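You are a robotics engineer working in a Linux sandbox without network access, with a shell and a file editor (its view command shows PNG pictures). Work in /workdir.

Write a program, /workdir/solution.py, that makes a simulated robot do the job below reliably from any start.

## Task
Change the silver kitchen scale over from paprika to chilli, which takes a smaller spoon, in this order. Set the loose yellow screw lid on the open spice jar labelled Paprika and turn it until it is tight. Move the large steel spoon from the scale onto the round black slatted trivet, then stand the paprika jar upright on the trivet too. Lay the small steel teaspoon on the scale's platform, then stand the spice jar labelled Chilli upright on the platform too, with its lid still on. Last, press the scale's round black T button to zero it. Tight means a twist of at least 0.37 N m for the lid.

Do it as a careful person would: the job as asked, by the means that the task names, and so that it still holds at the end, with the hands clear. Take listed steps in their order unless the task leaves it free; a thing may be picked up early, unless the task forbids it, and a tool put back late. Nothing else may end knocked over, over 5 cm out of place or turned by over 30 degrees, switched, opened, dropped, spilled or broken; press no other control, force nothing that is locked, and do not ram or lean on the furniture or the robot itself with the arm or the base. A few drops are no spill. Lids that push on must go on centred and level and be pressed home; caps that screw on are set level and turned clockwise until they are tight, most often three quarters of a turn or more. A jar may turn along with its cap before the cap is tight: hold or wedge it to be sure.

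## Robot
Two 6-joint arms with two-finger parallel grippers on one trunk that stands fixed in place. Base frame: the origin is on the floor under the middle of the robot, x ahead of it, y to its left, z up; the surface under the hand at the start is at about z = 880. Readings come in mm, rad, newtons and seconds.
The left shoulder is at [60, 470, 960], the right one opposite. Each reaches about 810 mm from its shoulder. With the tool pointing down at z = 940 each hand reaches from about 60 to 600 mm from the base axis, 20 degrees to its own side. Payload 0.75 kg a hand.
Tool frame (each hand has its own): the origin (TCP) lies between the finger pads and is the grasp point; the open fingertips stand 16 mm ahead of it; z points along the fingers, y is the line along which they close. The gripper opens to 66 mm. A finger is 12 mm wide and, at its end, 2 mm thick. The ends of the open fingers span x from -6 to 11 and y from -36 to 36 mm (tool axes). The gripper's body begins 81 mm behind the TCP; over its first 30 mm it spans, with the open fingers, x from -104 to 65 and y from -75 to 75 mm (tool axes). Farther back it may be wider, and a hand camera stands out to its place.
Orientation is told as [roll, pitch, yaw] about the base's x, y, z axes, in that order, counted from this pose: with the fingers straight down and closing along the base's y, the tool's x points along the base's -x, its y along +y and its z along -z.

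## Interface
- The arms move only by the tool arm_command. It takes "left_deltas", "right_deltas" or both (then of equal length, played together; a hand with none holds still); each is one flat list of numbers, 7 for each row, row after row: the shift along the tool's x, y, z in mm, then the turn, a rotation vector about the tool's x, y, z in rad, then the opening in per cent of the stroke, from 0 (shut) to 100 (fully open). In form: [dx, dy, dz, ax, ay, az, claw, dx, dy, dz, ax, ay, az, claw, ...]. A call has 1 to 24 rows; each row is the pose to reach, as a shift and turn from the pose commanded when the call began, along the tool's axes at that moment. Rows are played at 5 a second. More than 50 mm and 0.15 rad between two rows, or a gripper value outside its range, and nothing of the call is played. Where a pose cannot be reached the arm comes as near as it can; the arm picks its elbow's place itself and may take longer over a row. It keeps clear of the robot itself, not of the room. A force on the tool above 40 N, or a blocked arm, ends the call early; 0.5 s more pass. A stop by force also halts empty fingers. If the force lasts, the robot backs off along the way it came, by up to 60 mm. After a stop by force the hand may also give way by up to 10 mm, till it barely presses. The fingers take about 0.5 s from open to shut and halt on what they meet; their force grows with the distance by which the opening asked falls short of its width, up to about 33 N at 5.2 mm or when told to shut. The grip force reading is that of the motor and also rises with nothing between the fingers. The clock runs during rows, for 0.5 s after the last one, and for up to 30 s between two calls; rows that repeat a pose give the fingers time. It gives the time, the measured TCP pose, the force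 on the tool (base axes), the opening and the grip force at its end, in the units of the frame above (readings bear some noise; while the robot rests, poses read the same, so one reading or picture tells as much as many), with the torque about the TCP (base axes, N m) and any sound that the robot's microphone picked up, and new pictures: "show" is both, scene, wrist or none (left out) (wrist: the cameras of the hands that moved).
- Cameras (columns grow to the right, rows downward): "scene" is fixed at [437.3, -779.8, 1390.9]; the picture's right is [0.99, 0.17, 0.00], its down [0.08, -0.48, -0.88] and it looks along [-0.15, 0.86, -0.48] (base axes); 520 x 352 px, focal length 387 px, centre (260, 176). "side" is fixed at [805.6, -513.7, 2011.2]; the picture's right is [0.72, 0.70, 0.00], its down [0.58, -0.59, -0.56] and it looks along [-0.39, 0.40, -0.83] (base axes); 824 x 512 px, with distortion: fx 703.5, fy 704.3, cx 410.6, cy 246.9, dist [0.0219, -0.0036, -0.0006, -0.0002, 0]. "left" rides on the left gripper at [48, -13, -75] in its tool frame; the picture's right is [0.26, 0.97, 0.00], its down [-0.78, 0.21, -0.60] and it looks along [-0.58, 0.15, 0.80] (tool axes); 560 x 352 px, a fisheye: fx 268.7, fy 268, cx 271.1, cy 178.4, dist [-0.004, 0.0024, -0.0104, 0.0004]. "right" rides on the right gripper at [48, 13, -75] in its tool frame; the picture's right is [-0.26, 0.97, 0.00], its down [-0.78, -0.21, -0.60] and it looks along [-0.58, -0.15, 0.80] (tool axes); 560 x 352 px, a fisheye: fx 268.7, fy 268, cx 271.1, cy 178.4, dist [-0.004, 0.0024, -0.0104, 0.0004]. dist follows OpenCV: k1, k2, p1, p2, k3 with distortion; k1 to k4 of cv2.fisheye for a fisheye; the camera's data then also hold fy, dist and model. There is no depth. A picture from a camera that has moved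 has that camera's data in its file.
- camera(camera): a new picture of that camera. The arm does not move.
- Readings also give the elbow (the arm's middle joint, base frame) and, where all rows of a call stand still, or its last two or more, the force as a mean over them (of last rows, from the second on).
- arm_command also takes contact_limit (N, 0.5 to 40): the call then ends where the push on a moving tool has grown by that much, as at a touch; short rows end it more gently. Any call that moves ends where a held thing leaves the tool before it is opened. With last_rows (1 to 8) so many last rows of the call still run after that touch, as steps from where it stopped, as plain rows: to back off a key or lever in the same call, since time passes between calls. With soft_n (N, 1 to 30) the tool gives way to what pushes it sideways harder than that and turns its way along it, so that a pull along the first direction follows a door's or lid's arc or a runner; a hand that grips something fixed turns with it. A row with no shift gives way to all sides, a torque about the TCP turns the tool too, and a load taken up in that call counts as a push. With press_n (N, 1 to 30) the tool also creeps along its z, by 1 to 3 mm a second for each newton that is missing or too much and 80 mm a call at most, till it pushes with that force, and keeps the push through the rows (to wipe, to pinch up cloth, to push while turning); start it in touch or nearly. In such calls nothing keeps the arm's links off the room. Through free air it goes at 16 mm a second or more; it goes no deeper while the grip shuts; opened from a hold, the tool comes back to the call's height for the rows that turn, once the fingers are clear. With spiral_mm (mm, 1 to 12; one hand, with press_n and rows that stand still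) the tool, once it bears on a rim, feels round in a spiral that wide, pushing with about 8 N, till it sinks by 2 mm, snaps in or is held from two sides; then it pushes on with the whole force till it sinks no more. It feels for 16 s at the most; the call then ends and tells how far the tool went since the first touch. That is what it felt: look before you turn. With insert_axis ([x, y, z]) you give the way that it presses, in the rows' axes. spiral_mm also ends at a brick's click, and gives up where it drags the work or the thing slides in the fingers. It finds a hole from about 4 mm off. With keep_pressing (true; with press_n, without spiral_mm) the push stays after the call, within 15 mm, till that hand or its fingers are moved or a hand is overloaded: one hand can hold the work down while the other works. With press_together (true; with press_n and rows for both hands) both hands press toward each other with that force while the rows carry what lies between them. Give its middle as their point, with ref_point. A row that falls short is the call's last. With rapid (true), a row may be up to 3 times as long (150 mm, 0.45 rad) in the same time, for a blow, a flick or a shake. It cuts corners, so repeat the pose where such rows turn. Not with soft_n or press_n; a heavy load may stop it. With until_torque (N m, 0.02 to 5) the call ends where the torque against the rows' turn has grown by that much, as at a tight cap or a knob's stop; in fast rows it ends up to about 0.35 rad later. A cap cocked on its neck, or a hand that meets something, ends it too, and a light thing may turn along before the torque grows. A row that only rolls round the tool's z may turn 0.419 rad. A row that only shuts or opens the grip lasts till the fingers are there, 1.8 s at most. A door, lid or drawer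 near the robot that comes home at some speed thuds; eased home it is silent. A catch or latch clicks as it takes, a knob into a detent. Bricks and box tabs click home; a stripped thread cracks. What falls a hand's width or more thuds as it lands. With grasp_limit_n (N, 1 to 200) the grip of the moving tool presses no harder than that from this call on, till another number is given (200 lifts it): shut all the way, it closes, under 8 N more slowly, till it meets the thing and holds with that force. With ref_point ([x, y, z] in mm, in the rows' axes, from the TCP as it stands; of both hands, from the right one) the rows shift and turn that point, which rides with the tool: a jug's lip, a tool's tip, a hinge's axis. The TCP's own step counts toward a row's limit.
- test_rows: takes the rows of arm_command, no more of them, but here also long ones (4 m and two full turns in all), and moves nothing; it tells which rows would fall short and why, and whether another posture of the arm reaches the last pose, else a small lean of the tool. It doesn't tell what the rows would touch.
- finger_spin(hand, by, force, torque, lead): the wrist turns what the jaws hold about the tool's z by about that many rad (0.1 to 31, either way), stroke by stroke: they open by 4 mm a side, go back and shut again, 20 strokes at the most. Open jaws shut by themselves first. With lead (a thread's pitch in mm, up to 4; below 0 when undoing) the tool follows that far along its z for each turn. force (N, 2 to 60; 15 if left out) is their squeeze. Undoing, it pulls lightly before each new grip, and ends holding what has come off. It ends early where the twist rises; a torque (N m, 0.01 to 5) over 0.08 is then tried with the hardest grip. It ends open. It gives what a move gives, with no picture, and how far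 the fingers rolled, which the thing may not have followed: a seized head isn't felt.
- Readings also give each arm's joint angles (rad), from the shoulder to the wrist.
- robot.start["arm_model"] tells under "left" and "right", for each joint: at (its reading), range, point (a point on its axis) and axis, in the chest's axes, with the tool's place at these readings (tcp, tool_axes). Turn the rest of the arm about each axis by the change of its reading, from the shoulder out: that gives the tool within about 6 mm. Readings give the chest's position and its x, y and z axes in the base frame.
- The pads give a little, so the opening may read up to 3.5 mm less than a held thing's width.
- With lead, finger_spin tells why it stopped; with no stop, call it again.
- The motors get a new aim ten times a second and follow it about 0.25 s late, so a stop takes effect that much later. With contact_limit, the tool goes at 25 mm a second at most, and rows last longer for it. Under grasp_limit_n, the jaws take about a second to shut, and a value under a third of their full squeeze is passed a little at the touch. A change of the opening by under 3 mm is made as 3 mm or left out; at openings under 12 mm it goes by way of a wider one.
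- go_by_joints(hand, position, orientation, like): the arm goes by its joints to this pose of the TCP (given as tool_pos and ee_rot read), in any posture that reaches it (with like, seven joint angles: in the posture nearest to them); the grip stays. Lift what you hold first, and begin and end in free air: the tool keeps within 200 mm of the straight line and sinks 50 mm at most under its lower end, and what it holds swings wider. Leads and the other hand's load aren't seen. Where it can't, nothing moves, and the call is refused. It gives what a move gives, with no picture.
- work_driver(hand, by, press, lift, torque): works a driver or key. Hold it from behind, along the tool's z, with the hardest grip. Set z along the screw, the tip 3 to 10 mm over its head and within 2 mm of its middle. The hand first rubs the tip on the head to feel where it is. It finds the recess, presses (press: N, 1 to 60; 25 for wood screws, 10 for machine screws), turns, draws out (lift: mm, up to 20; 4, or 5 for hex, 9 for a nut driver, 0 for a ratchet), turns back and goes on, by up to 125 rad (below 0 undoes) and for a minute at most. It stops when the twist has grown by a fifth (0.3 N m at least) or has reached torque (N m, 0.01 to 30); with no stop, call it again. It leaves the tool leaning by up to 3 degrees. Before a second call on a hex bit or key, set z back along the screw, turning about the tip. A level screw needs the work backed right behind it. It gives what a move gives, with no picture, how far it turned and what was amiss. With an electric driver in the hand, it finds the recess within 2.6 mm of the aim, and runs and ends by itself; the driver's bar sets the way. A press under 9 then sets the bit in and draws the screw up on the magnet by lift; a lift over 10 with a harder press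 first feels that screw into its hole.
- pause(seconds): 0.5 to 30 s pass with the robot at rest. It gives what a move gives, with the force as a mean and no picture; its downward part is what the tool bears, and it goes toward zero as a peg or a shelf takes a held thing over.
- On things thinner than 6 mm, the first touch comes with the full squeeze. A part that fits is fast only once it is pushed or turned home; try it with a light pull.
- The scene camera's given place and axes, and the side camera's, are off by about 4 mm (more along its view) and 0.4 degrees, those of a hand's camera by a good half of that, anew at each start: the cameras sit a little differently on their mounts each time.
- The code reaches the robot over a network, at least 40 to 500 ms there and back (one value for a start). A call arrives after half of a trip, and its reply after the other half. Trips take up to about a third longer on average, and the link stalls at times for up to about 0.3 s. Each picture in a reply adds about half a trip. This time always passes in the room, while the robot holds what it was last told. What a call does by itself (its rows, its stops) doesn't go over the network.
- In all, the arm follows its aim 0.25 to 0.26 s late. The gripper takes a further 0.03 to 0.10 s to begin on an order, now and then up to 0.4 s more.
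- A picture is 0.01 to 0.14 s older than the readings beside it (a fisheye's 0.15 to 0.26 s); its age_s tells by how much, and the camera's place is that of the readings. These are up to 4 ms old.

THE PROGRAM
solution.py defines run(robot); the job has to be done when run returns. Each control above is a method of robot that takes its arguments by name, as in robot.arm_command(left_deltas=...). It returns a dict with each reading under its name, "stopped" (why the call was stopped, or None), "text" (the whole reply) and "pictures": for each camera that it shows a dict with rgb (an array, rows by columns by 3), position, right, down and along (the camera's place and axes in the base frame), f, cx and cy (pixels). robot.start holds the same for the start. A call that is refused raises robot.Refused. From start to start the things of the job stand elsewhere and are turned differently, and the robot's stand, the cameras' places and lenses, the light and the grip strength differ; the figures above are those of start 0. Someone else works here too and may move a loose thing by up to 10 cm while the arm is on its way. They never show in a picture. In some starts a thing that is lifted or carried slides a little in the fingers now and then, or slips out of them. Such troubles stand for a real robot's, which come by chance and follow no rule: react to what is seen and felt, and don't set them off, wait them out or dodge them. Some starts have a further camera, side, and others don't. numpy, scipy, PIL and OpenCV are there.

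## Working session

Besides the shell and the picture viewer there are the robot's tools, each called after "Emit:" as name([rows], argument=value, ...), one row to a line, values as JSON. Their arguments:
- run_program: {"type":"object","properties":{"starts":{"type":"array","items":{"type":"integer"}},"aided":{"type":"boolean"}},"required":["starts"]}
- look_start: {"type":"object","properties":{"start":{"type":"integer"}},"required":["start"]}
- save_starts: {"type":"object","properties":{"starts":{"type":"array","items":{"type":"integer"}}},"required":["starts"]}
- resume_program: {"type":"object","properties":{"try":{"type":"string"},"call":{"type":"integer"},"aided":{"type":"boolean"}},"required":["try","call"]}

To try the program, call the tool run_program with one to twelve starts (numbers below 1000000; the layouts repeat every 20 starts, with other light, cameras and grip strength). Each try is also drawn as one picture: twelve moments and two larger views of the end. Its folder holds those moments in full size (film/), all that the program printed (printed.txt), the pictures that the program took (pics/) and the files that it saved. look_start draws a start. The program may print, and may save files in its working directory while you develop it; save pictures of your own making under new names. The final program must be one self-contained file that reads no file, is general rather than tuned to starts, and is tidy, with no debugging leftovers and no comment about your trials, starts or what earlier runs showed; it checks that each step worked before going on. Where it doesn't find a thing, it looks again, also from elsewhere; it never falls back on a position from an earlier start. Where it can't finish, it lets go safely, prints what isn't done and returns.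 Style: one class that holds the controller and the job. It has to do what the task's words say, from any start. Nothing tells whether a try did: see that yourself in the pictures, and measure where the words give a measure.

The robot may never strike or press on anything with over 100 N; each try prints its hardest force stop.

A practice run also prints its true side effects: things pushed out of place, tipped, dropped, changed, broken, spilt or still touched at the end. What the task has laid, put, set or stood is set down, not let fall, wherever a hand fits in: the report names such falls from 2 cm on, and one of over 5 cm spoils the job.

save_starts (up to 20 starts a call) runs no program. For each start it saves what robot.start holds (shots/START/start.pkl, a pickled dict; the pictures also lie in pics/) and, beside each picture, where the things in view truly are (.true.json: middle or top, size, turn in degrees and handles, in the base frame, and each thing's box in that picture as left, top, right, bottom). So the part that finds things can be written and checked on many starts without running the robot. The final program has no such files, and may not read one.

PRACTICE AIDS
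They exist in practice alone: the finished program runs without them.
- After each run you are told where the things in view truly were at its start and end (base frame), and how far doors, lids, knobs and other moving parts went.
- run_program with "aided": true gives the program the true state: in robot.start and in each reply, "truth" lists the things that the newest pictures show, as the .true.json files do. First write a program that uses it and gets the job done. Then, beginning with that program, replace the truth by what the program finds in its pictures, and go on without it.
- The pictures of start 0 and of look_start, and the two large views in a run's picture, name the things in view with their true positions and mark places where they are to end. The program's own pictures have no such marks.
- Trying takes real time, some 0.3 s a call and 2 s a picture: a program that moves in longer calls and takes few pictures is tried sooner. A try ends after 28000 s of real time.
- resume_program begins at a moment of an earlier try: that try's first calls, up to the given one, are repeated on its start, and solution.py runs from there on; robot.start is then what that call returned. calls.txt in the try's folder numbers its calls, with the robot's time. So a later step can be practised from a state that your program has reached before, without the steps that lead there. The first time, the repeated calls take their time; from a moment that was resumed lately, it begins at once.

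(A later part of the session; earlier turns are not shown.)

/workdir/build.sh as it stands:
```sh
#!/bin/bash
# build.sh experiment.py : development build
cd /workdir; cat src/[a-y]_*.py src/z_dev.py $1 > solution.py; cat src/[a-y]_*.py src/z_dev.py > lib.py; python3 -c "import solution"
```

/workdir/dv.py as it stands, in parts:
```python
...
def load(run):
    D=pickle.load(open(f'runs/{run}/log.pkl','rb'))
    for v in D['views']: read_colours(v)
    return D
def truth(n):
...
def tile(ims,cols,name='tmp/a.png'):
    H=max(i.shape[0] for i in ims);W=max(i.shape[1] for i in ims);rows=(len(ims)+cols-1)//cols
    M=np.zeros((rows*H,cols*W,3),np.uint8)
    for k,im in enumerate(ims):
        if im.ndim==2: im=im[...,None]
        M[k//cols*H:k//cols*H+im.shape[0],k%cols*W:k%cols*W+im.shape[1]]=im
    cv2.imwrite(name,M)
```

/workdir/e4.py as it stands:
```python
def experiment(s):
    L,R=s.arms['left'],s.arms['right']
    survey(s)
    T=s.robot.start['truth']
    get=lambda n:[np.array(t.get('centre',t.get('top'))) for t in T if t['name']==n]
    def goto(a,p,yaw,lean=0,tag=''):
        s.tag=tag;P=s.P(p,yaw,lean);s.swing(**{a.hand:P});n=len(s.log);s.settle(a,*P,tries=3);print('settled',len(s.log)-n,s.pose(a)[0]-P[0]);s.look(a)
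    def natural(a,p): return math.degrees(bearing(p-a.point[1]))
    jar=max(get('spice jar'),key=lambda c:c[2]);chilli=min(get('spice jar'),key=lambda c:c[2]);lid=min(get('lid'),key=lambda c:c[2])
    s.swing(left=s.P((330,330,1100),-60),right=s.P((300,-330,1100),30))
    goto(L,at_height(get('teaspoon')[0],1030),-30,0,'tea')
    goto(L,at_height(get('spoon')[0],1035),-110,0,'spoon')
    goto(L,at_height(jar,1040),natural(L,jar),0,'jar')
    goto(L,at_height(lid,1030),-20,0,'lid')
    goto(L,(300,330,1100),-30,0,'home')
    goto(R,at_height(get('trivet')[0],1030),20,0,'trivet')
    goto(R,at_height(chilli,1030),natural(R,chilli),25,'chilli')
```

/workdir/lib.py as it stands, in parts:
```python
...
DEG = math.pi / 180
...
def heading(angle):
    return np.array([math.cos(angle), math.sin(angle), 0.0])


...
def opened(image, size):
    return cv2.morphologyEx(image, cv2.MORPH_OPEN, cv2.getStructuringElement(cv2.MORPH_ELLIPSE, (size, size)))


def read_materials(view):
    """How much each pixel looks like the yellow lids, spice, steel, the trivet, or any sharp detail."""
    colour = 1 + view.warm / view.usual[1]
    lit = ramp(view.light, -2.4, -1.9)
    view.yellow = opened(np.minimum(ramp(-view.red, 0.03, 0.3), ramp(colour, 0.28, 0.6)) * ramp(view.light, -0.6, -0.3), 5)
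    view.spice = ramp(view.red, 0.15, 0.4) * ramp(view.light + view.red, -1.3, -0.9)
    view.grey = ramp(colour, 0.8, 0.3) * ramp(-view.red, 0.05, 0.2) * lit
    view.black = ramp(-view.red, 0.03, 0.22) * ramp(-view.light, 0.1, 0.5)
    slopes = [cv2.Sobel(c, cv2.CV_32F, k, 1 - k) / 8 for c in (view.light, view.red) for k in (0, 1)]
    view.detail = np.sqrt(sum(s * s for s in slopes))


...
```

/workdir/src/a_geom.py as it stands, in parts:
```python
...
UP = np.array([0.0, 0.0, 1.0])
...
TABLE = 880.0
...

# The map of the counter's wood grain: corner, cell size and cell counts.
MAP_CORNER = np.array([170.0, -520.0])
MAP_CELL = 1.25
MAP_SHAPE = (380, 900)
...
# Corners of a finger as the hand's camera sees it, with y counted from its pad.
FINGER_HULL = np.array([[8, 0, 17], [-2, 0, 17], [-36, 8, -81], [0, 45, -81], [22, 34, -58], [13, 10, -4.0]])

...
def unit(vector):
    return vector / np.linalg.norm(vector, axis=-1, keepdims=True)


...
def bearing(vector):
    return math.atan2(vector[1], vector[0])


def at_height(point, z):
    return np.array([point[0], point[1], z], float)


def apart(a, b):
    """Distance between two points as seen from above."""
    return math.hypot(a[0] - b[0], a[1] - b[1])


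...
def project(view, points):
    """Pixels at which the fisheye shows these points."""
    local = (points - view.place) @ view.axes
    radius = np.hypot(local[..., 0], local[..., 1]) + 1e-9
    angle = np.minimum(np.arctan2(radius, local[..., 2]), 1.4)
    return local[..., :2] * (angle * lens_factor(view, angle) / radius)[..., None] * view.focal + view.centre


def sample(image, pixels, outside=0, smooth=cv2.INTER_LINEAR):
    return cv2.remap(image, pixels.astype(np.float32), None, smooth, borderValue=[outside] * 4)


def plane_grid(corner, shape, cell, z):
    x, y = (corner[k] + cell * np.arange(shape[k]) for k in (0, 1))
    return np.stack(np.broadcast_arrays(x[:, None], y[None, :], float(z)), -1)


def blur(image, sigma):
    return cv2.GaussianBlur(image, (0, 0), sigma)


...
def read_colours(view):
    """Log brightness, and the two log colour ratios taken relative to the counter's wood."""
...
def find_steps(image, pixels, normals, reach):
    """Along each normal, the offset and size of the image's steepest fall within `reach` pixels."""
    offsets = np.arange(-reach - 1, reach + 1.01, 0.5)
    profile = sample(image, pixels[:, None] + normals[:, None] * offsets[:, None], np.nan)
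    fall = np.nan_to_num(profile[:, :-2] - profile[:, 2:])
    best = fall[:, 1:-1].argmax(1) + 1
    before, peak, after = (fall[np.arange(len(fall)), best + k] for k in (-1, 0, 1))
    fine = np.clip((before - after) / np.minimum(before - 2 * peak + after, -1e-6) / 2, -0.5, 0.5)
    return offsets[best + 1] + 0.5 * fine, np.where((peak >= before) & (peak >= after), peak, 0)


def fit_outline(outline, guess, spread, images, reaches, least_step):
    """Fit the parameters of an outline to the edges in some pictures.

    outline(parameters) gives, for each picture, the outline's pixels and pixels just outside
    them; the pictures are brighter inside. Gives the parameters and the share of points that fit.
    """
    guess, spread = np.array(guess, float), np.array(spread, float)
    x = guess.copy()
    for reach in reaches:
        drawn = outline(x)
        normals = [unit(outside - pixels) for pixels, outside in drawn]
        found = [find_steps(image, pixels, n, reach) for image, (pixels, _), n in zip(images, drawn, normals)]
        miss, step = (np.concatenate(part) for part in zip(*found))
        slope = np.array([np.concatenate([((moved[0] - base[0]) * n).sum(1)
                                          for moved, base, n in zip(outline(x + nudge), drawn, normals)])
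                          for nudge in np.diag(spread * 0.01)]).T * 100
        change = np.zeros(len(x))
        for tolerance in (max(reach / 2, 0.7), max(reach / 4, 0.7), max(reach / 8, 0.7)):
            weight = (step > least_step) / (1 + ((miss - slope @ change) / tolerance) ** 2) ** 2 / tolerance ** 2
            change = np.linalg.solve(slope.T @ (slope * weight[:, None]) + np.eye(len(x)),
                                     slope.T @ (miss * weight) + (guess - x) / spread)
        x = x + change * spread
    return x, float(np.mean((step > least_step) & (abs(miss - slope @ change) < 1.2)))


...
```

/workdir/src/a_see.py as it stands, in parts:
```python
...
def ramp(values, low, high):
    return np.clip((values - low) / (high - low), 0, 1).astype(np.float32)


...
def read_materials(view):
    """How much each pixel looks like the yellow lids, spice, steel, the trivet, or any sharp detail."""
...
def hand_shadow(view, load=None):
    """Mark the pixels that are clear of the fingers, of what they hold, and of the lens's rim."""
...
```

View /workdir/tmp/a.png

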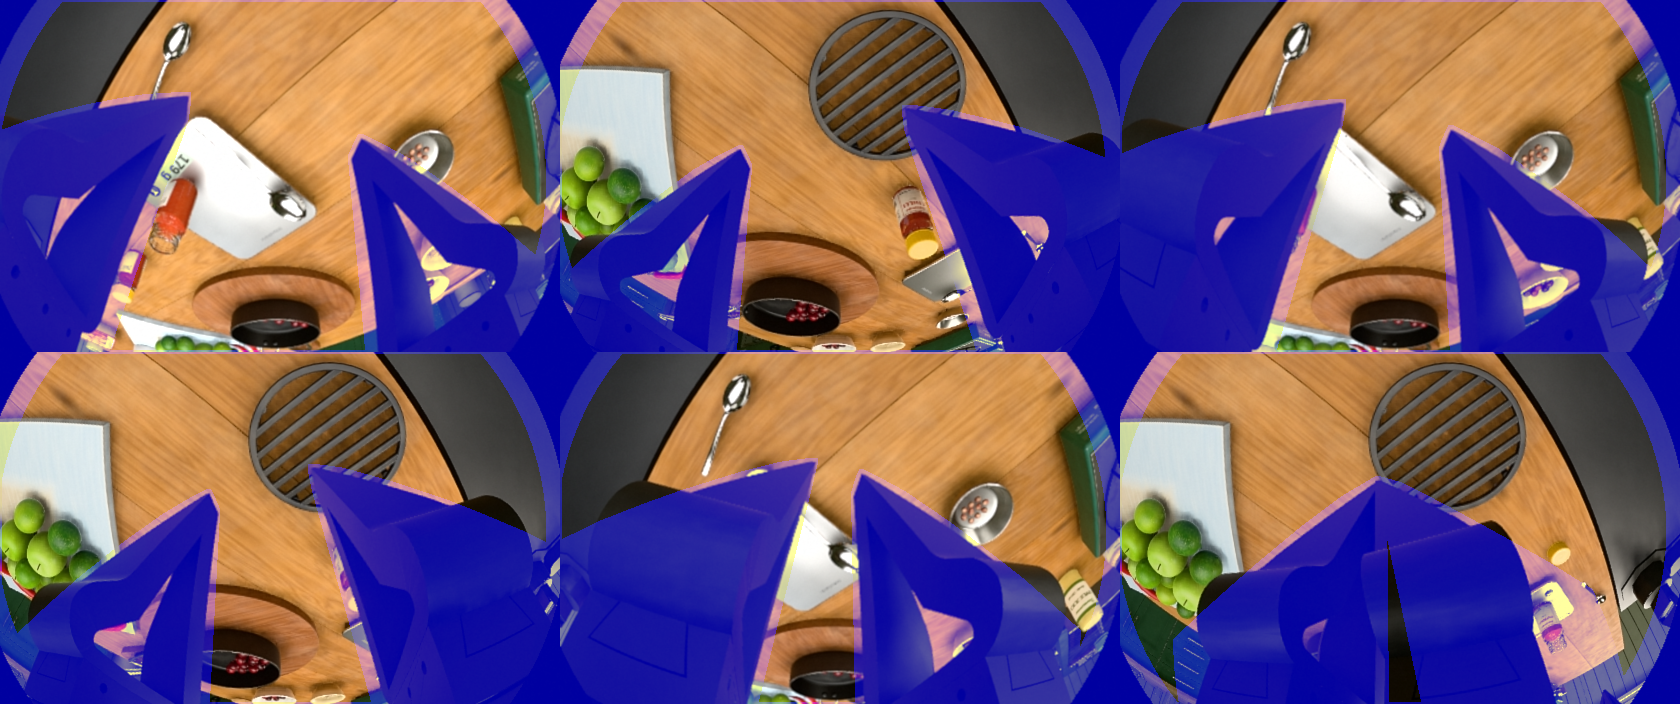

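```bash
cd /workdir && sed -i 's/\[22, 34, -58\]/[25, 28, -56]/' src/a_geom.py && cat >> src/a_see.py <<'E'


def sweep(views, material, z, cell=2.5, around=None, reach=150.0):
    """A material laid out on the plane at height z: its mean over the views, their weight, and the grid."""
    corner, span = MAP_CORNER - 20, np.array(MAP_SHAPE) * MAP_CELL
    if around is not None:
        corner, span = around[:2] - reach, np.full(2, 2 * reach)
    grid = plane_grid(corner, (span / cell).astype(int), cell, z)
    total = weight = np.zeros(grid.shape[:2], np.float32)
    for view in views:
        pixels = project(view, grid)
        pixel_size = ((grid - view.place) ** 2).sum(-1) / max(view.place[2] - z, 1) / view.focal[0]
        own = sample(view.clear, pixels) * ramp(-pixel_size, -5.0, -3.5) / np.maximum(pixel_size, 1.2) ** 2
        total, weight = total + own * sample(getattr(view, material), pixels), weight + own
    return (total / (weight + 1e-6)).astype(np.float32), weight.astype(np.float32), grid


def contrast(image, seen, inside, outside):
    """The mean of an image under one stencil less its mean under another, at every place."""
    means = []
    for stencil, unseen in ((inside, 0.0), (outside, 0.3)):
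        stencil = (stencil / stencil.sum()).astype(np.float32)
        total, cover = (cv2.filter2D(layer, -1, stencil, borderType=cv2.BORDER_CONSTANT) for layer in (image * seen, seen))
        lack = np.maximum(0.65 - cover, 0)
        means.append((total + unseen * lack) / (cover + lack))
    return means[0] - means[1]


def best_places(views, material, z, stencils, reach, yaws=(0.0,), count=3, cell=2.5, around=None, spare=()):
    """Poses (score, place, yaw) at which a flat shape stands out best in a material.

    stencils(u, v) tells for points in the shape's own axes whether they are in it, and just around it.
    `spare` are discs (place, radius) that say nothing.
    """
    image, weight, grid = sweep(views, material, z, cell, around, 125.0 + reach)
    seen = weight > 0.02
    for place, radius in spare:
        seen &= np.linalg.norm(grid[..., :2] - place[:2], axis=-1) > radius
    x, y = (np.indices((2 * int(reach / cell) + 1,) * 2) - int(reach / cell)) * cell
    scores = np.array([contrast(image, seen.astype(np.float32), *stencils(x * math.cos(yaw) + y * math.sin(yaw),
                                                                           y * math.cos(yaw) - x * math.sin(yaw)))
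                       for yaw in yaws])
    found = []
    for _ in range(count):
        k, i, j = np.unravel_index(scores.argmax(), scores.shape)
        found.append((float(scores[k, i, j]), grid[i, j].copy(), yaws[k]))
        scores[:, np.linalg.norm(grid - grid[i, j], axis=-1) < 15] = -1
    return found


def disc_stencils(radius, clear, rim):
    return lambda u, v: (np.hypot(u, v) < radius, (np.hypot(u, v) > clear) & (np.hypot(u, v) < rim))


def masked(view, image):
    return np.where(view.clear > 0, image, np.nan).astype(np.float32)


def cylinder_outline(view, place, radius, low, high, ends=(True, True), count=12):
    """Pixels on an upright cylinder's silhouette, and pixels just outside it."""
    toward, tangent = bearing(view.place - place), math.acos(min(radius / (apart(view.place, place) + 1e-6), 1))
    along = np.linspace(0.05, 0.95, count)
    parts = [(toward + side * tangent + 0 * along, low + along * (high - low)) for side in (1, -1)]
    if ends[0]:
        parts.append((toward + tangent * (2 * along - 1), low + 0 * along))
    if ends[1]:
        parts += [(toward + side * (tangent + along * (math.pi - tangent)), high + 0 * along) for side in (1, -1)]
    angle, z = np.hstack(parts)
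    ways = np.c_[np.cos(angle), np.sin(angle), 0 * angle]
    points = at_height(place, 0) + radius * ways + z[:, None] * UP
    pixels, ahead = project(view, points), project(view, points + ways)
    run = np.vstack([np.gradient(part, axis=0) for part in np.split(pixels, len(parts))]) + 1e-6
    normal = unit(run)[:, ::-1] * [1, -1]
    return pixels, pixels + normal * np.sign(((ahead - pixels) * normal).sum(1) + 1e-9)[:, None]


def facing(views, place, most=4):
    """The nearest views that show a place."""
    shown = [v for v in views if sample(v.clear, project(v, place[None, None]))[0, 0] > 0.5]
    return sorted(shown, key=lambda view: np.linalg.norm(view.place - place))[:most]


def fit_lid(views, place):
    """The middle of the top of a lid near this place, and how well the silhouette fits."""
    views, top = facing(views, place), place[2]
    if not views:
        return place, 0.0
    x, share = fit_outline(lambda x: [cylinder_outline(v, x, LID_RADIUS + x[2], top - LID_HEIGHT + 0.5, top - 0.7) for v in views],
                           [place[0], place[1], 0], [5, 5, 0.3], [masked(v, v.yellow) for v in views], (8, 4, 2, 2), 0.12)
    return at_height(x, top), share


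def find_lids(views, top, around=None):
    """The lids whose tops are at this height, the best first."""
    found = []
    for score, place, _ in best_places(views, "yellow", top - 2, disc_stencils(17, 27, 38), 40, around=around):
        if score > 0.2:
            place, share = fit_lid(views, at_height(place, top))
            if share > 0.55 and all(apart(place, other) > 20 for _, other in found):
                found.append((share, place))
    return sorted(found, key=lambda lid: -lid[0])


def fit_open_jar(views, foot):
    """The foot of the open jar near this place, and how well the silhouettes of spice and neck fit."""
    views, z = facing(views, foot + SPICE_LEVEL * UP), foot[2]
    if not views:
        return foot, 0.0
    images = [masked(v, image) for v in views for image in (
        v.spice, blur(cv2.morphologyEx(ramp(v.detail, 0.03, 0.09), cv2.MORPH_CLOSE, np.ones((5, 5))), 0.7))]

    def outline(x):
        return [part for v in views for part in (
            cylinder_outline(v, x, JAR_RADIUS + x[2], z + 57, z + 68, (False, False)),
            cylinder_outline(v, x, NECK_RADIUS + x[3] * np.linalg.norm(v.place - foot - JAR_HEIGHT * UP) / v.focal[0],
                             z + 90, z + JAR_HEIGHT - 1, (False, True), 8))]

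    x, share = fit_outline(outline, [foot[0], foot[1], 0, 1.5], [5, 5, 0.5, 0.7], images, (12, 8, 4, 3, 2), 0.12)
    print('   jar',x[2:],share)
    return at_height(x, z), share
E
python3 - <<'E'
s=open('/workdir/src/a_geom.py').read()
s=s.replace('''# The map of''','''# Sizes of the things, in mm.
LID_RADIUS, LID_HEIGHT = 19.5, 18.0
JAR_RADIUS, NECK_RADIUS, JAR_HEIGHT, SPICE_LEVEL, CLOSED_HEIGHT = 21.5, 17.0, 100.0, 62.0, 103.0
SCALE_HALF, SCALE_TOP = np.array([110.0, 85.0]), TABLE + 18
TRIVET_RADIUS, TRIVET_TOP = 90.0, TABLE + 18

# The map of''',1)
s=s.replace('''    return offsets[best + 1] + 0.5 * fine, np.where((peak >= before) & (peak >= after), peak, 0)''','''    size = np.where((peak >= before) & (peak >= after), peak, 0)
    return offsets[best + 1] + 0.5 * fine, np.where(np.isnan(profile).any(1), -1, size)''')
s=s.replace('''    return x, float(np.mean((step > least_step) & (abs(miss - slope @ change) < 1.2)))''','''    fitting = (step > least_step) & (abs(miss - slope @ change) < 1.2)
    return x, float(fitting.sum() / max((step >= 0).sum(), 0.7 * len(step)))''')
open('/workdir/src/a_geom.py','w').write(s)
s=open('/workdir/dv.py').read()
s=s.replace("for v in D['views']: read_colours(v)","for v in D['views']: read_colours(v);read_materials(v);hand_shadow(v,getattr(v,'load',None))")
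open('/workdir/dv.py','w').write(s)
E
./build.sh e4.py; cat > t15.py <<'E'
from dv import *
for r in sorted(glob.glob('runs/005_*')):
    D=load(r[5:]);n=int(r[-3:]);T=truth(n);V=D['views'];t=time.time()
    L=find_lids(V[:10],898);C=find_lids(V[:10],983)
    f=lambda L,k:' '.join(f"{s:.2f}{(p-T[k][0])[:2]}" for s,p in L)
    print(n,'lid',f(L,'lid'),'| close',f(find_lids(V[13:14],898),'lid'),'| chilli',f(C,'chilli'),'| close',f(find_lids(V[16:17],983),'chilli'),'| 13',f(find_lids(V[13:14],983),'chilli'),'%.2f'%(time.time()-t))
E
python3 t15.py 2>&1 | grep -v jar
```

```text
101 lid 0.76[-3.49  0.62] | close 0.87[-3.74  0.65] | chilli 0.74[-3.84 -1.93] | close  | 13 0.77[-2.85  1.71] 0.45
102 lid 0.82[ 0.38 -3.26] | close 0.85[ 0.12 -3.36] | chilli 0.71[-2.12 -1.93] | close  | 13  0.43
103 lid 0.86[0.47 4.37] | close 0.90[0.07 4.46] | chilli 0.84[1.06 5.32] | close  | 13 0.71[1.71 6.11] 0.42
104 lid 0.78[-0.21 -1.74] | close 0.87[-0.56 -1.86] | chilli 0.63[-1.05 -2.37] | close 0.66[-1.93 -2.52] | 13 0.73[-1.34 -2.13] 0.43
105 lid 0.78[-2.93  1.35] | close 0.85[-3.05  1.3 ] | chilli 0.82[-2.31  2.1 ] | close 0.58[-2.69  1.62] | 13  0.42
106 lid 0.80[-2.    2.29] | close 0.85[-2.24  2.33] | chilli  | close  | 13 0.68[-0.97  3.4 ] 0.44
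107 lid 0.77[2.25 1.01] | close 0.85[2.1  1.22] | chilli 0.59[2.55 1.77] | close  | 13 0.72[2.53 2.16] 0.42
108 lid 0.84[ 1.7  -0.91] | close 0.90[ 1.43 -0.75] | chilli 0.71[ 2.21 -0.51] | close  | 13  0.44
110 lid 0.80[-1.97  3.12] | close 0.83[-2.4   3.02] | chilli 0.58[0.33 5.27] | close  | 13  0.44
111 lid 0.78[-4.67  0.3 ] | close  | chilli  | close  | 13  0.38
112 lid 0.81[ 8.08 -4.48] | close 0.82[ 7.79 -4.22] | chilli 0.73[ 7.17 -4.37] | close  | 13  0.46
116 lid 0.80[ 0.72 -0.02] | close 0.85[0.61 0.11] | chilli 0.80[0.76 0.61] | close  | 13 0.78[0.69 1.07] 0.44
```

```bash
cd /workdir && cat > t16.py <<'E'
from dv import *
ims=[]
for n,k in ((101,16),(103,16),(112,16),(110,16),(106,13),(108,16)):
    D=load(f'005_start{n}');T=truth(n);v=D['views'][k]
    c=at_height(T['chilli'][0],975);px=project(v,c);R=int(268*45/np.linalg.norm(c-v.place))
    crop=lambda im:cv2.resize(cv2.getRectSubPix(im,(2*R,2*R),(float(px[0]),float(px[1]))),(260,260),interpolation=cv2.INTER_CUBIC)
    f=lambda x:np.clip(128+x*255,0,255).astype(np.uint8)
    im=crop(v.rgb)[:,:,::-1].copy()
    p,sh=fit_lid([v],at_height(c,983));P,O=cylinder_outline(v,p,19.5,965.5,982.3)
    for q in P: cv2.circle(im,tuple(((q-px+R)*130/R).astype(int)),1,(255,0,0),-1)
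    ims.append(np.vstack([im]+[np.dstack([crop(x)]*3) for x in (f(v.red),f(v.warm/2),f(v.yellow-0.5))]));print(sh)
tile(ims,6)
E
python3 t16.py
```

```text
0.5333333333333333
0.288135593220339
0.5
0.3
0.6666666666666666
0.5166666666666667
```

View /workdir/tmp/a.png

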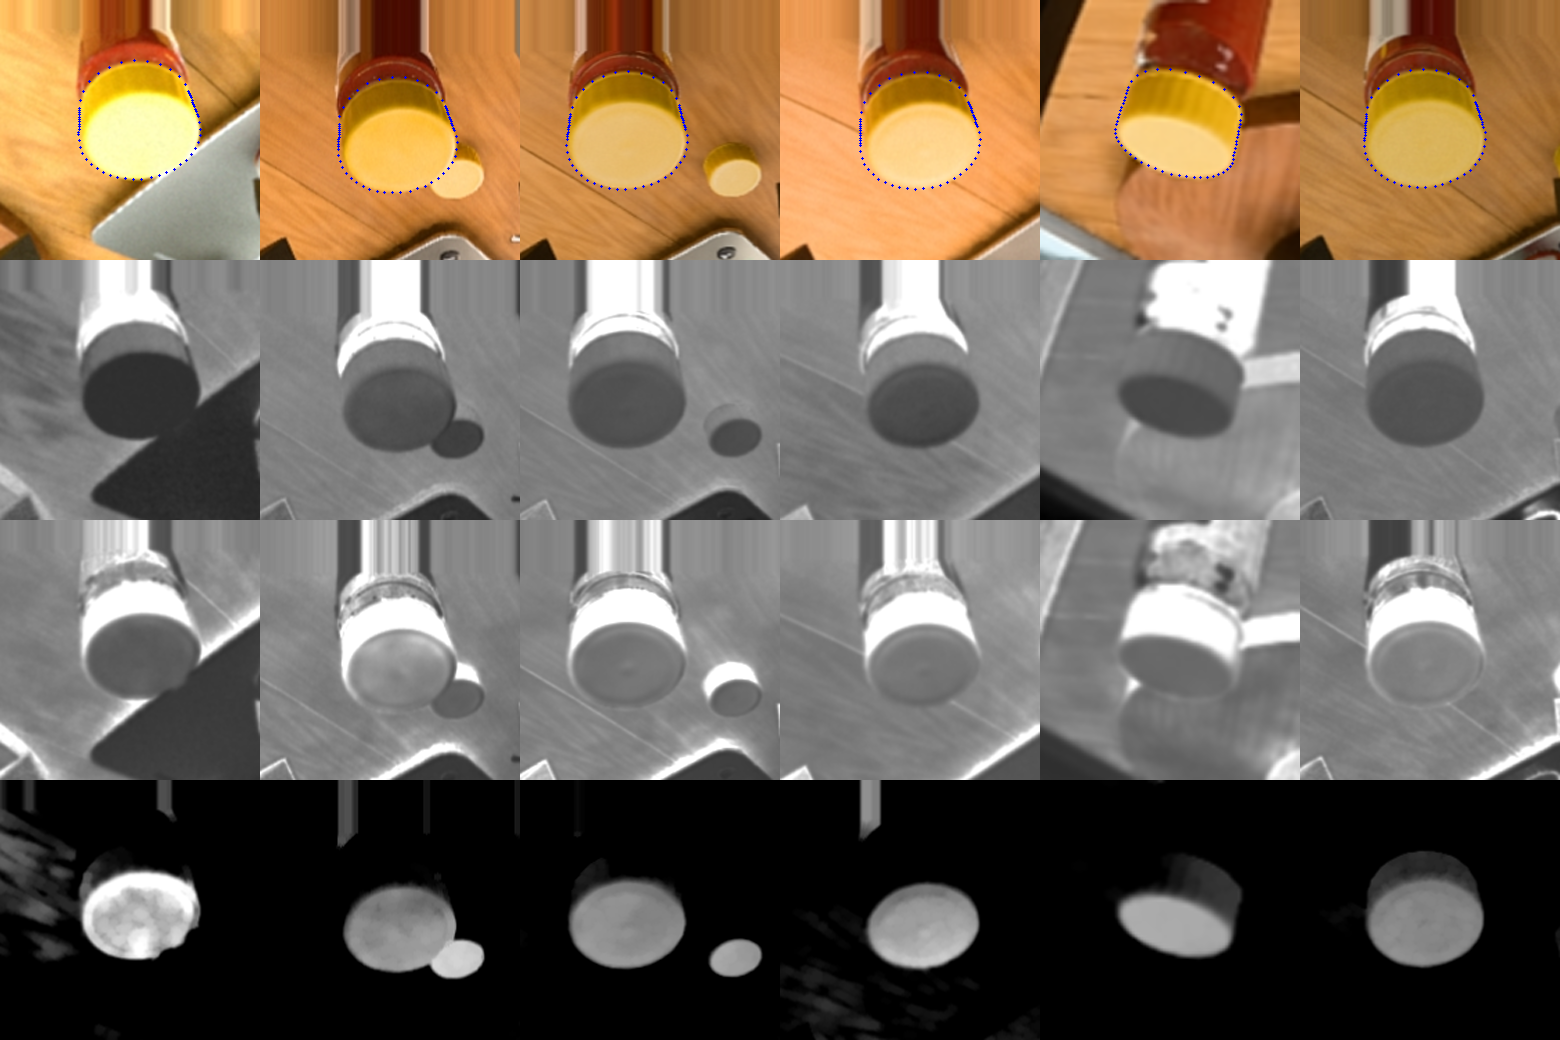

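```bash
cd /workdir && python3 - <<'E'
s=open('/workdir/src/a_see.py').read()
s=s.replace('''    view.yellow = opened(np.minimum(ramp(-view.red, 0.03, 0.3), ramp(colour, 0.28, 0.6)) * ramp(view.light, -0.6, -0.3), 5)
''','''    yellow = ramp(0.25 * np.clip(view.warm, 0, 1) - view.red, 0.04, 0.27) * ramp(view.light, -1.1, -0.7)
    view.yellow = opened(np.minimum(yellow, ramp(colour, 0.28, 0.6)), 5)
''')
s=s.replace("    print('   jar',x[2:],share)\n","    DBG.append(x[2:])\n")
s+='''

def find_open_jars(views, level, around=None):
    """Open jars (fit, foot) that stand at this level, the best first."""
    found = []
    for score, place, _ in best_places(views, "spice", level + SPICE_LEVEL, disc_stencils(15, 34, 44), 45, around=around):
        if score > 0.25:
            foot, share = fit_open_jar(views, at_height(place, level))
            if share > 0.45 and all(apart(foot, other) > 20 for _, other in found):
                found.append((share, foot))
    return sorted(found, key=lambda jar: -jar[0])


def flat_outline(view, points, ways):
    pixels = project(view, points)
    return pixels, project(view, points + ways)


def in_axes(place, yaw, u, v, z=0.0):
    """Points given along and across a thing's heading, and above its place."""
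    return place + np.multiply.outer(u, heading(yaw)) + np.multiply.outer(v, heading(yaw + math.pi / 2)) + np.multiply.outer(z, UP)


def mean_at(views, image_of, points):
    """The mean of an image at some points over the views that show them, point by point."""
    total = weight = np.zeros(len(points))
    for view in views:
        pixels = project(view, points[None])
        own = sample(view.clear, pixels)[0] / np.linalg.norm(points - view.place, axis=1) ** 3
        total, weight = total + own * sample(image_of(view), pixels)[0], weight + own
    return np.where(weight > 0, total / (weight + 1e-15), np.nan)


def rim_outline(view, points, ahead):
    """Pixels of an edge's points and pixels just outside; `ahead` lie along the edge, anticlockwise from above."""
    pixels = project(view, points)
    return pixels, pixels + unit(project(view, ahead) - pixels)[:, ::-1] * [-1, 1]


def fit_scale(views, place, yaw):
    """The middle of the scale's top and its heading from a guess, and how well the edges fit."""
    views = sorted(views, key=lambda view: np.linalg.norm(view.place - place))[:6]
    along = np.linspace(-1, 1, 14)
    (long, wide), one = SCALE_HALF, np.ones(14)
    u = np.r_[along * (long - 22), long * one, -along * (long - 22), -long * one]
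    v = np.r_[-wide * one, along * (wide - 22), wide * one, -along * (wide - 22)]
    du, dv = np.repeat([1, 0, -1, 0], 14), np.repeat([0, 1, 0, -1], 14)

    def outline(x):
        middle, parts = at_height(x, SCALE_TOP - 1), []
        points, ahead = in_axes(middle, x[2], u, v), in_axes(middle, x[2], u + du, v + dv)
        for view in views:
            near = ((view.place - points) * np.cross(ahead - points, UP)).sum(1) > 0
            drop = near[:, None] * UP * 0.0
            parts.append(rim_outline(view, points - drop, ahead - drop))
        return parts

    x, share = fit_outline(outline, [place[0], place[1], yaw], [6, 6, 0.08], [masked(v, v.grey) for v in views], (10, 5, 3, 2), 0.15)
    return at_height(x, SCALE_TOP), x[2], share


def find_scale(views):
    """The scale (fit, middle of its top, heading from the button's end to the far end)."""
    def stencils(u, v):
        beyond = np.maximum(abs(u) - SCALE_HALF[0], abs(v) - SCALE_HALF[1])
        return (beyond < -4) & (beyond > -30), (beyond > 8) & (beyond < 25)

    score, place, yaw = best_places(views, "grey", SCALE_TOP, stencils, 175, np.arange(-18, 18) * 5 * DEG, 1, 5.0)[0]
    place, yaw, share = fit_scale(views, place, yaw)
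    return score, share, place, yaw


def fit_trivet(views, place):
    views = facing(views, place)
    if not views:
        return place, 0.0
    x, share = fit_outline(lambda x: [cylinder_outline(v, x, TRIVET_RADIUS + x[2], TRIVET_TOP - 7, TRIVET_TOP - 1, count=20) for v in views],
                           [place[0], place[1], 0], [5, 5, 0.5], [masked(v, v.black) for v in views], (6, 4, 2, 2), 0.12)
    DBG.append(x[2:])
    return at_height(x, TRIVET_TOP), share


def find_trivet(views, around=None):
    def stencils(u, v):
        radius = np.hypot(u, v)
        return abs(radius - TRIVET_RADIUS + 3) < 3.5, abs(radius - TRIVET_RADIUS - 14) < 6

    score, place, _ = best_places(views, "black", TRIVET_TOP - 2, stencils, 112, count=1, around=around)[0]
    place, share = fit_trivet(views, place)
    return score, share, place
DBG=[]
'''
open('/workdir/src/a_see.py','w').write(s)
E
./build.sh e4.py; cat > t15.py <<'E'
from dv import *
import lib
np.set_printoptions(precision=1)
for r in sorted(glob.glob('runs/005_*')):
    D=load(r[5:]);n=int(r[-3:]);T=truth(n);V=D['views'];t=time.time()
    L=find_lids(V[:10],898);C=find_lids(V[:10],983)
    f=lambda L,k:' '.join(f"{s:.2f}{(p-T[k][0])[:2]}" for s,p in L)
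    print(n,'lid',f(L,'lid'),f(find_lids(V[13:14],898),'lid'),'| chilli',f(C,'chilli'),'|',f(find_lids(V[16:17],983),'chilli'),'|',f(find_lids(V[13:14],983),'chilli'))
    print('    jar',f(find_open_jars(V[:10],898),'paprika'),'|',f(find_open_jars(V[11:12],898),'paprika'),'|',f(find_open_jars(V[12:13],898),'paprika'),'|',f(find_open_jars(V[11:13],898),'paprika'),DBG[-1])
    sc,sh,p,y=find_scale(V[:10]);s2,h2,p2=find_trivet(V[:10]);s3,h3,p3=find_trivet(V[15:16])
    print(f"    scale {sc:.2f} {sh:.2f} {(p-T['kitchen scale'][0])[:2]} {y/DEG:.1f} trivet {s2:.2f} {h2:.2f} {(p2-T['trivet'][0])[:2]} {s3:.2f} {h3:.2f} {(p3-T['trivet'][0])[:2]} {DBG[-1]}",'%.2f'%(time.time()-t))
E
python3 t15.py 2>&1
```

```text
101 lid 0.90[-3.6 -0.2] 0.97[-4.4 -0.2] | chilli 0.72[-4.5 -2.5] | 0.83[-3.8  0.7] | 1.00[-3.6  1.6]
Traceback (most recent call last):
  File "/workdir/t15.py", line 9, in <module>
    print('    jar',f(find_open_jars(V[:10],898),'paprika'),'|',f(find_open_jars(V[11:12],898),'paprika'),'|',f(find_open_jars(V[12:13],898),'paprika'),'|',f(find_open_jars(V[11:13],898),'paprika'),DBG[-1])
                      ~~~~~~~~~~~~~~^^^^^^^^^^^^
  File "/workdir/lib.py", line 524, in find_open_jars
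    foot, share = fit_open_jar(views, at_height(place, level))
                  ~~~~~~~~~~~~^^^^^^^^^^^^^^^^^^^^^^^^^^^^^^^^
  File "/workdir/lib.py", line 514, in fit_open_jar
    x, share = fit_outline(outline, [foot[0], foot[1], 0, 1.5], [5, 5, 0.5, 0.7], images, (12, 8, 4, 3, 2), 0.12)
               ~~~~~~~~~~~^^^^^^^^^^^^^^^^^^^^^^^^^^^^^^^^^^^^^^^^^^^^^^^^^^^^^^^^^^^^^^^^^^^^^^^^^^^^^^^^^^^^^^^
  File "/workdir/lib.py", line 326, in fit_outline
    drawn = outline(x)
  File "/workdir/lib.py", line 510, in outline
    cylinder_outline(v, x, JAR_RADIUS + x[2], z + 57, z + 68, (False, False)),
    ~~~~~~~~~~~~~~~~^^^^^^^^^^^^^^^^^^^^^^^^^^^^^^^^^^^^^^^^^^^^^^^^^^^^^^^^^
  File "/workdir/lib.py", line 457, in cylinder_outline
    toward, tangent = bearing(view.place - place), math.acos(min(radius / (apart(view.place, place) + 1e-6), 1))
                              ~~~~~~~~~~~^~~~~~~
ValueError: operands could not be broadcast together with shapes (3,) (4,) 
```

```bash
cd /workdir && sed -i 's/    toward, tangent = bearing(view.place - place), math.acos/    place = at_height(place, 0)\n    toward, tangent = bearing(view.place - place), math.acos/; s/points = at_height(place, 0) + radius \* ways/points = place + radius * ways/' src/a_see.py && ./build.sh e4.py && python3 t15.py
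```

```text
101 lid 0.90[-3.6 -0.2] 0.97[-4.4 -0.2] | chilli 0.72[-4.5 -2.5] | 0.83[-3.8  0.7] | 1.00[-3.6  1.6]
    jar 0.73[-4.7  0.5] | 0.91[-5.6 -0. ] |  | 0.65[-5.2  0.6] [-0.   1.5]
    scale 0.94 0.88 [-4.8  1.1] 0.6 trivet 0.59 1.00 [-1.2  1.3] 0.63 0.39 [-1.8  1.1] [-1.2] 1.51
102 lid 0.93[ 0.1 -3.7] 1.00[-0.5 -3.3] | chilli 0.89[-1.9 -2.1] |  | 
    jar 0.64[-0.1 -4.7] |  |  |  [-0.1  1.1]
    scale 0.95 0.94 [ 0.6 -5.8] -0.5 trivet 0.54 0.99 [-3.2 -1.6] 0.65 0.36 [-4.1 -1.8] [-1.] 1.38
103 lid 0.95[-0.   3.9] 0.98[0.  3.6] | chilli 0.93[1.  4.9] |  | 0.60[1.2 7. ]
    jar 0.61[-1.3  4.3] | 1.00[-1.2  4.5] |  | 0.70[-1.3  4.4] [-0.8  1.2]
    scale 0.90 0.93 [-0.8  3.5] 0.1 trivet 0.55 0.99 [1.6 6.5] 0.68 0.24 [-0.2  7.5] [-0.4] 1.46
104 lid 0.87[-0.5 -2.6] 0.95[-1.2 -1.9] | chilli 0.92[-1.4 -2.3] | 0.98[-1.8 -2.7] | 0.92[-1.1 -2.3]
    jar 0.71[-1.3 -3.7] | 0.55[-1.  -2.9] |  | 0.62[-1.1 -3.7] [-0.7  1.7]
    scale 0.93 0.94 [-0.5 -4. ] -0.4 trivet 0.52 0.98 [-2.5 -0.6] 0.61 0.26 [-4.1 -0.2] [-0.7] 1.38
105 lid 0.77[-4.   0.7] 0.95[-4.3  0.9] | chilli 0.95[-2.4  1.7] | 0.87[-2.8  1.6] | 
    jar 0.74[-4.6  0.8] |  | 0.68[-4.6  1.3] | 0.68[-4.6  1.3] [0.  1.5]
    scale 0.93 0.94 [-4.7  1.3] 0.4 trivet 0.47 0.84 [-1.1  3.1] 0.66 0.26 [-2.3  2.9] [-0.6] 1.32
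106 lid 0.93[-2.8  2.7] 0.92[-3.3  2.1] | chilli 0.90[-1.2  3.4] | 1.00[-1.5  3.8] | 1.00[-1.2  3.8]
    jar 0.77[-3.   3.3] | 0.82[-3.3  2.4] 0.48[   9.9 -137.7] |  | 0.59[-3.4  2.8] 0.48[   9.9 -137.7] [-0.7  1.5]
    scale 0.91 0.89 [-3.8  3. ] 0.5 trivet 0.44 0.81 [0.4 2.6] 0.57 0.37 [0.7 2.7] [-1.] 1.38
107 lid 0.76[ 1.8 -0.3] 0.95[1.2 1.1] | chilli 0.84[2.2 1.9] |  | 0.95[2.3 2.5]
    jar 0.72[0.6 1.8] | 0.91[0.8 0.5] |  | 0.75[1.  1.4] [-0.   1.5]
    scale 0.93 0.81 [1.  1.5] 0.3 trivet 0.61 0.98 [4.  1.6] 0.63 0.39 [3.7 1.2] [-1.] 1.31
108 lid 0.79[ 1.3 -1.8] 0.97[ 0.5 -0.8] | chilli 0.82[ 2.  -0.9] | 0.65[ 1.5 -1.1] | 
    jar 0.69[ 0.9 -1.6] | 0.91[ 1.  -1.2] |  | 0.65[ 0.8 -1.7] [0.  1.6]
    scale 0.94 0.89 [ 0.9 -1.3] 0.1 trivet 0.58 0.75 [2.9 0.4] 0.76 0.39 [2.3 0.2] [-1.2] 1.41
110 lid 0.91[-2.4  3.3] 0.82[-2.9  2. ] | chilli 0.88[0.2 5.2] | 0.97[-0.8  4.3] | 
    jar 0.65[-5.2  3.9] | 0.89[-5.3  3.4] |  |  [-1.3  1.2]
    scale 0.91 0.77 [-4.7  3.9] 0.5 trivet 0.34 0.71 [2.8 6. ] 0.35 0.17 [-0.   5.5] [-0.4] 1.30
111 lid 0.84[-5.5  0.7]  | chilli 0.86[-5.5  0.5] |  | 
    jar 0.65[-5.4 -0.6] |  |  |  [-1.4  1.4]
    scale 0.93 0.91 [-5.3 -0.8] -0.0 trivet 0.51 0.94 [-4.5  0.6] -0.30 0.00 [-225. -328.] [-1.2] 1.15
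112 lid 0.96[ 7.7 -5.1] 0.98[ 7.4 -4.6] | chilli 0.99[ 6.6 -4.7] | 0.97[ 6.4 -4.6] | 
    jar 0.78[ 8.4 -6.2] | 0.77[ 8.3 -6.6] |  |  [0.  1.7]
    scale 0.94 0.90 [ 9.  -6.1] -0.6 trivet 0.47 0.83 [ 5.2 -5.9] 0.49 0.37 [ 4.3 -5.5] [-1.] 1.33
116 lid 0.93[ 0.1 -0.5] 1.00[-0.1 -0.4] | chilli 0.99[0.3 0.4] | 0.97[-0.2  0.4] | 0.93[0.7 1.3]
    jar 0.63[-0.4 -1.3] | 0.91[ 0.  -1.2] |  | 0.51[-0. -1.] [-1.2  1.3]
    scale 0.93 0.91 [ 0.1 -1. ] -0.3 trivet 0.43 0.70 [-0.3  1. ] 0.38 0.31 [-1.6  1.1] [-0.9] 1.31
```

```bash
cd /workdir && cat >> dv.py <<'E'
def crop(v,c,mm,layers,pts=None,size=260):
    px=project(v,np.array(c,float));R=max(int(268*mm/np.linalg.norm(c-v.place)),4);out=[]
    for L in layers:
        if L.ndim==2: L=np.dstack([np.clip(np.nan_to_num(L,nan=0.3)*255,0,255).astype(np.uint8)]*3)
        else: L=L[:,:,::-1]
        k=size/(2*R);M=np.array([[k,0,size/2-k*px[0]],[0,k,size/2-k*px[1]]])
        im=cv2.warpAffine(np.ascontiguousarray(L),M,(size,size),flags=cv2.INTER_CUBIC)
        if pts is not None:
            for q in pts: cv2.circle(im,tuple(np.round((q-px)*k+size/2).astype(int)),1,(255,100,0),-1)
        out.append(im)
    return np.vstack(out)
E
cat > t16.py <<'E'
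from dv import *
ims=[]
for n in (101,103,110):
    D=load(f'005_start{n}');V=D['views'];v=V[12]
    p=find_open_jars(V[:10],898)[0][1];z=898
    pts=np.vstack([cylinder_outline(v,p,21.5,z+57,z+68,(0,0))[0],cylinder_outline(v,p,17,z+90,z+99,(0,1),8)[0]])
    ims.append(crop(v,p+85*UP,36,[v.rgb,v.spice,blur(cv2.morphologyEx(ramp(v.detail, 0.03, 0.09), cv2.MORPH_CLOSE, np.ones((5, 5))), 0.7)],pts,320))
    print(best_places([v], "spice", 898 + SPICE_LEVEL, disc_stencils(15, 34, 44), 45)[0],p,fit_open_jar([v],p))
for n in (101,110):
    D=load(f'005_start{n}');V=D['views'];v=V[15]
    p=find_trivet([v])[2]
    ims.append(crop(v,p,95,[v.rgb,masked(v,v.black),v.light/3+0.6],cylinder_outline(v,p,89,891,897,count=20)[0],320))
for n in (102,103):
    D=load(f'005_start{n}');V=D['views'];v=V[16];p=find_lids(V[:10],983)[0][1];print(p,best_places([v], "yellow", 981, disc_stencils(17, 27, 38), 40),fit_lid([v],p))
tile(ims,5)
E
python3 t16.py
```

```text
(0.8354570269584656, array([365., 160., 960.]), 0.0) [360.33 162.54 898.  ] (array([359.55, 161.78, 898.  ]), 0.32142857142857145)
(0.7840893268585205, array([435., 145., 960.]), 0.0) [428.73 147.25 898.  ] (array([428.85, 148.75, 898.  ]), 0.4107142857142857)
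(0.7318836450576782, array([472.5, 200. , 960. ]), 0.0) [467.82 200.88 898.  ] (array([466.51, 198.62, 898.  ]), 0.48214285714285715)
[ 302.14 -132.13  983.  ] [(0.7163264751434326, array([ 295. , -137.5,  981. ]), 0.0), (0.5848530530929565, array([ 560. , -242.5,  981. ]), 0.0), (0.5024797916412354, array([ 545., -280.,  981.]), 0.0)] (array([ 301.73, -132.63,  983.  ]), 1.0)
[258.97 -30.1  983.  ] [(0.7276377081871033, array([255. , -37.5, 981. ]), 0.0), (0.6431345343589783, array([255. , -22.5, 981. ]), 0.0), (0.34525978565216064, array([255. ,  -7.5, 981. ]), 0.0)] (array([258.46, -30.14, 983.  ]), 0.864406779661017)
```

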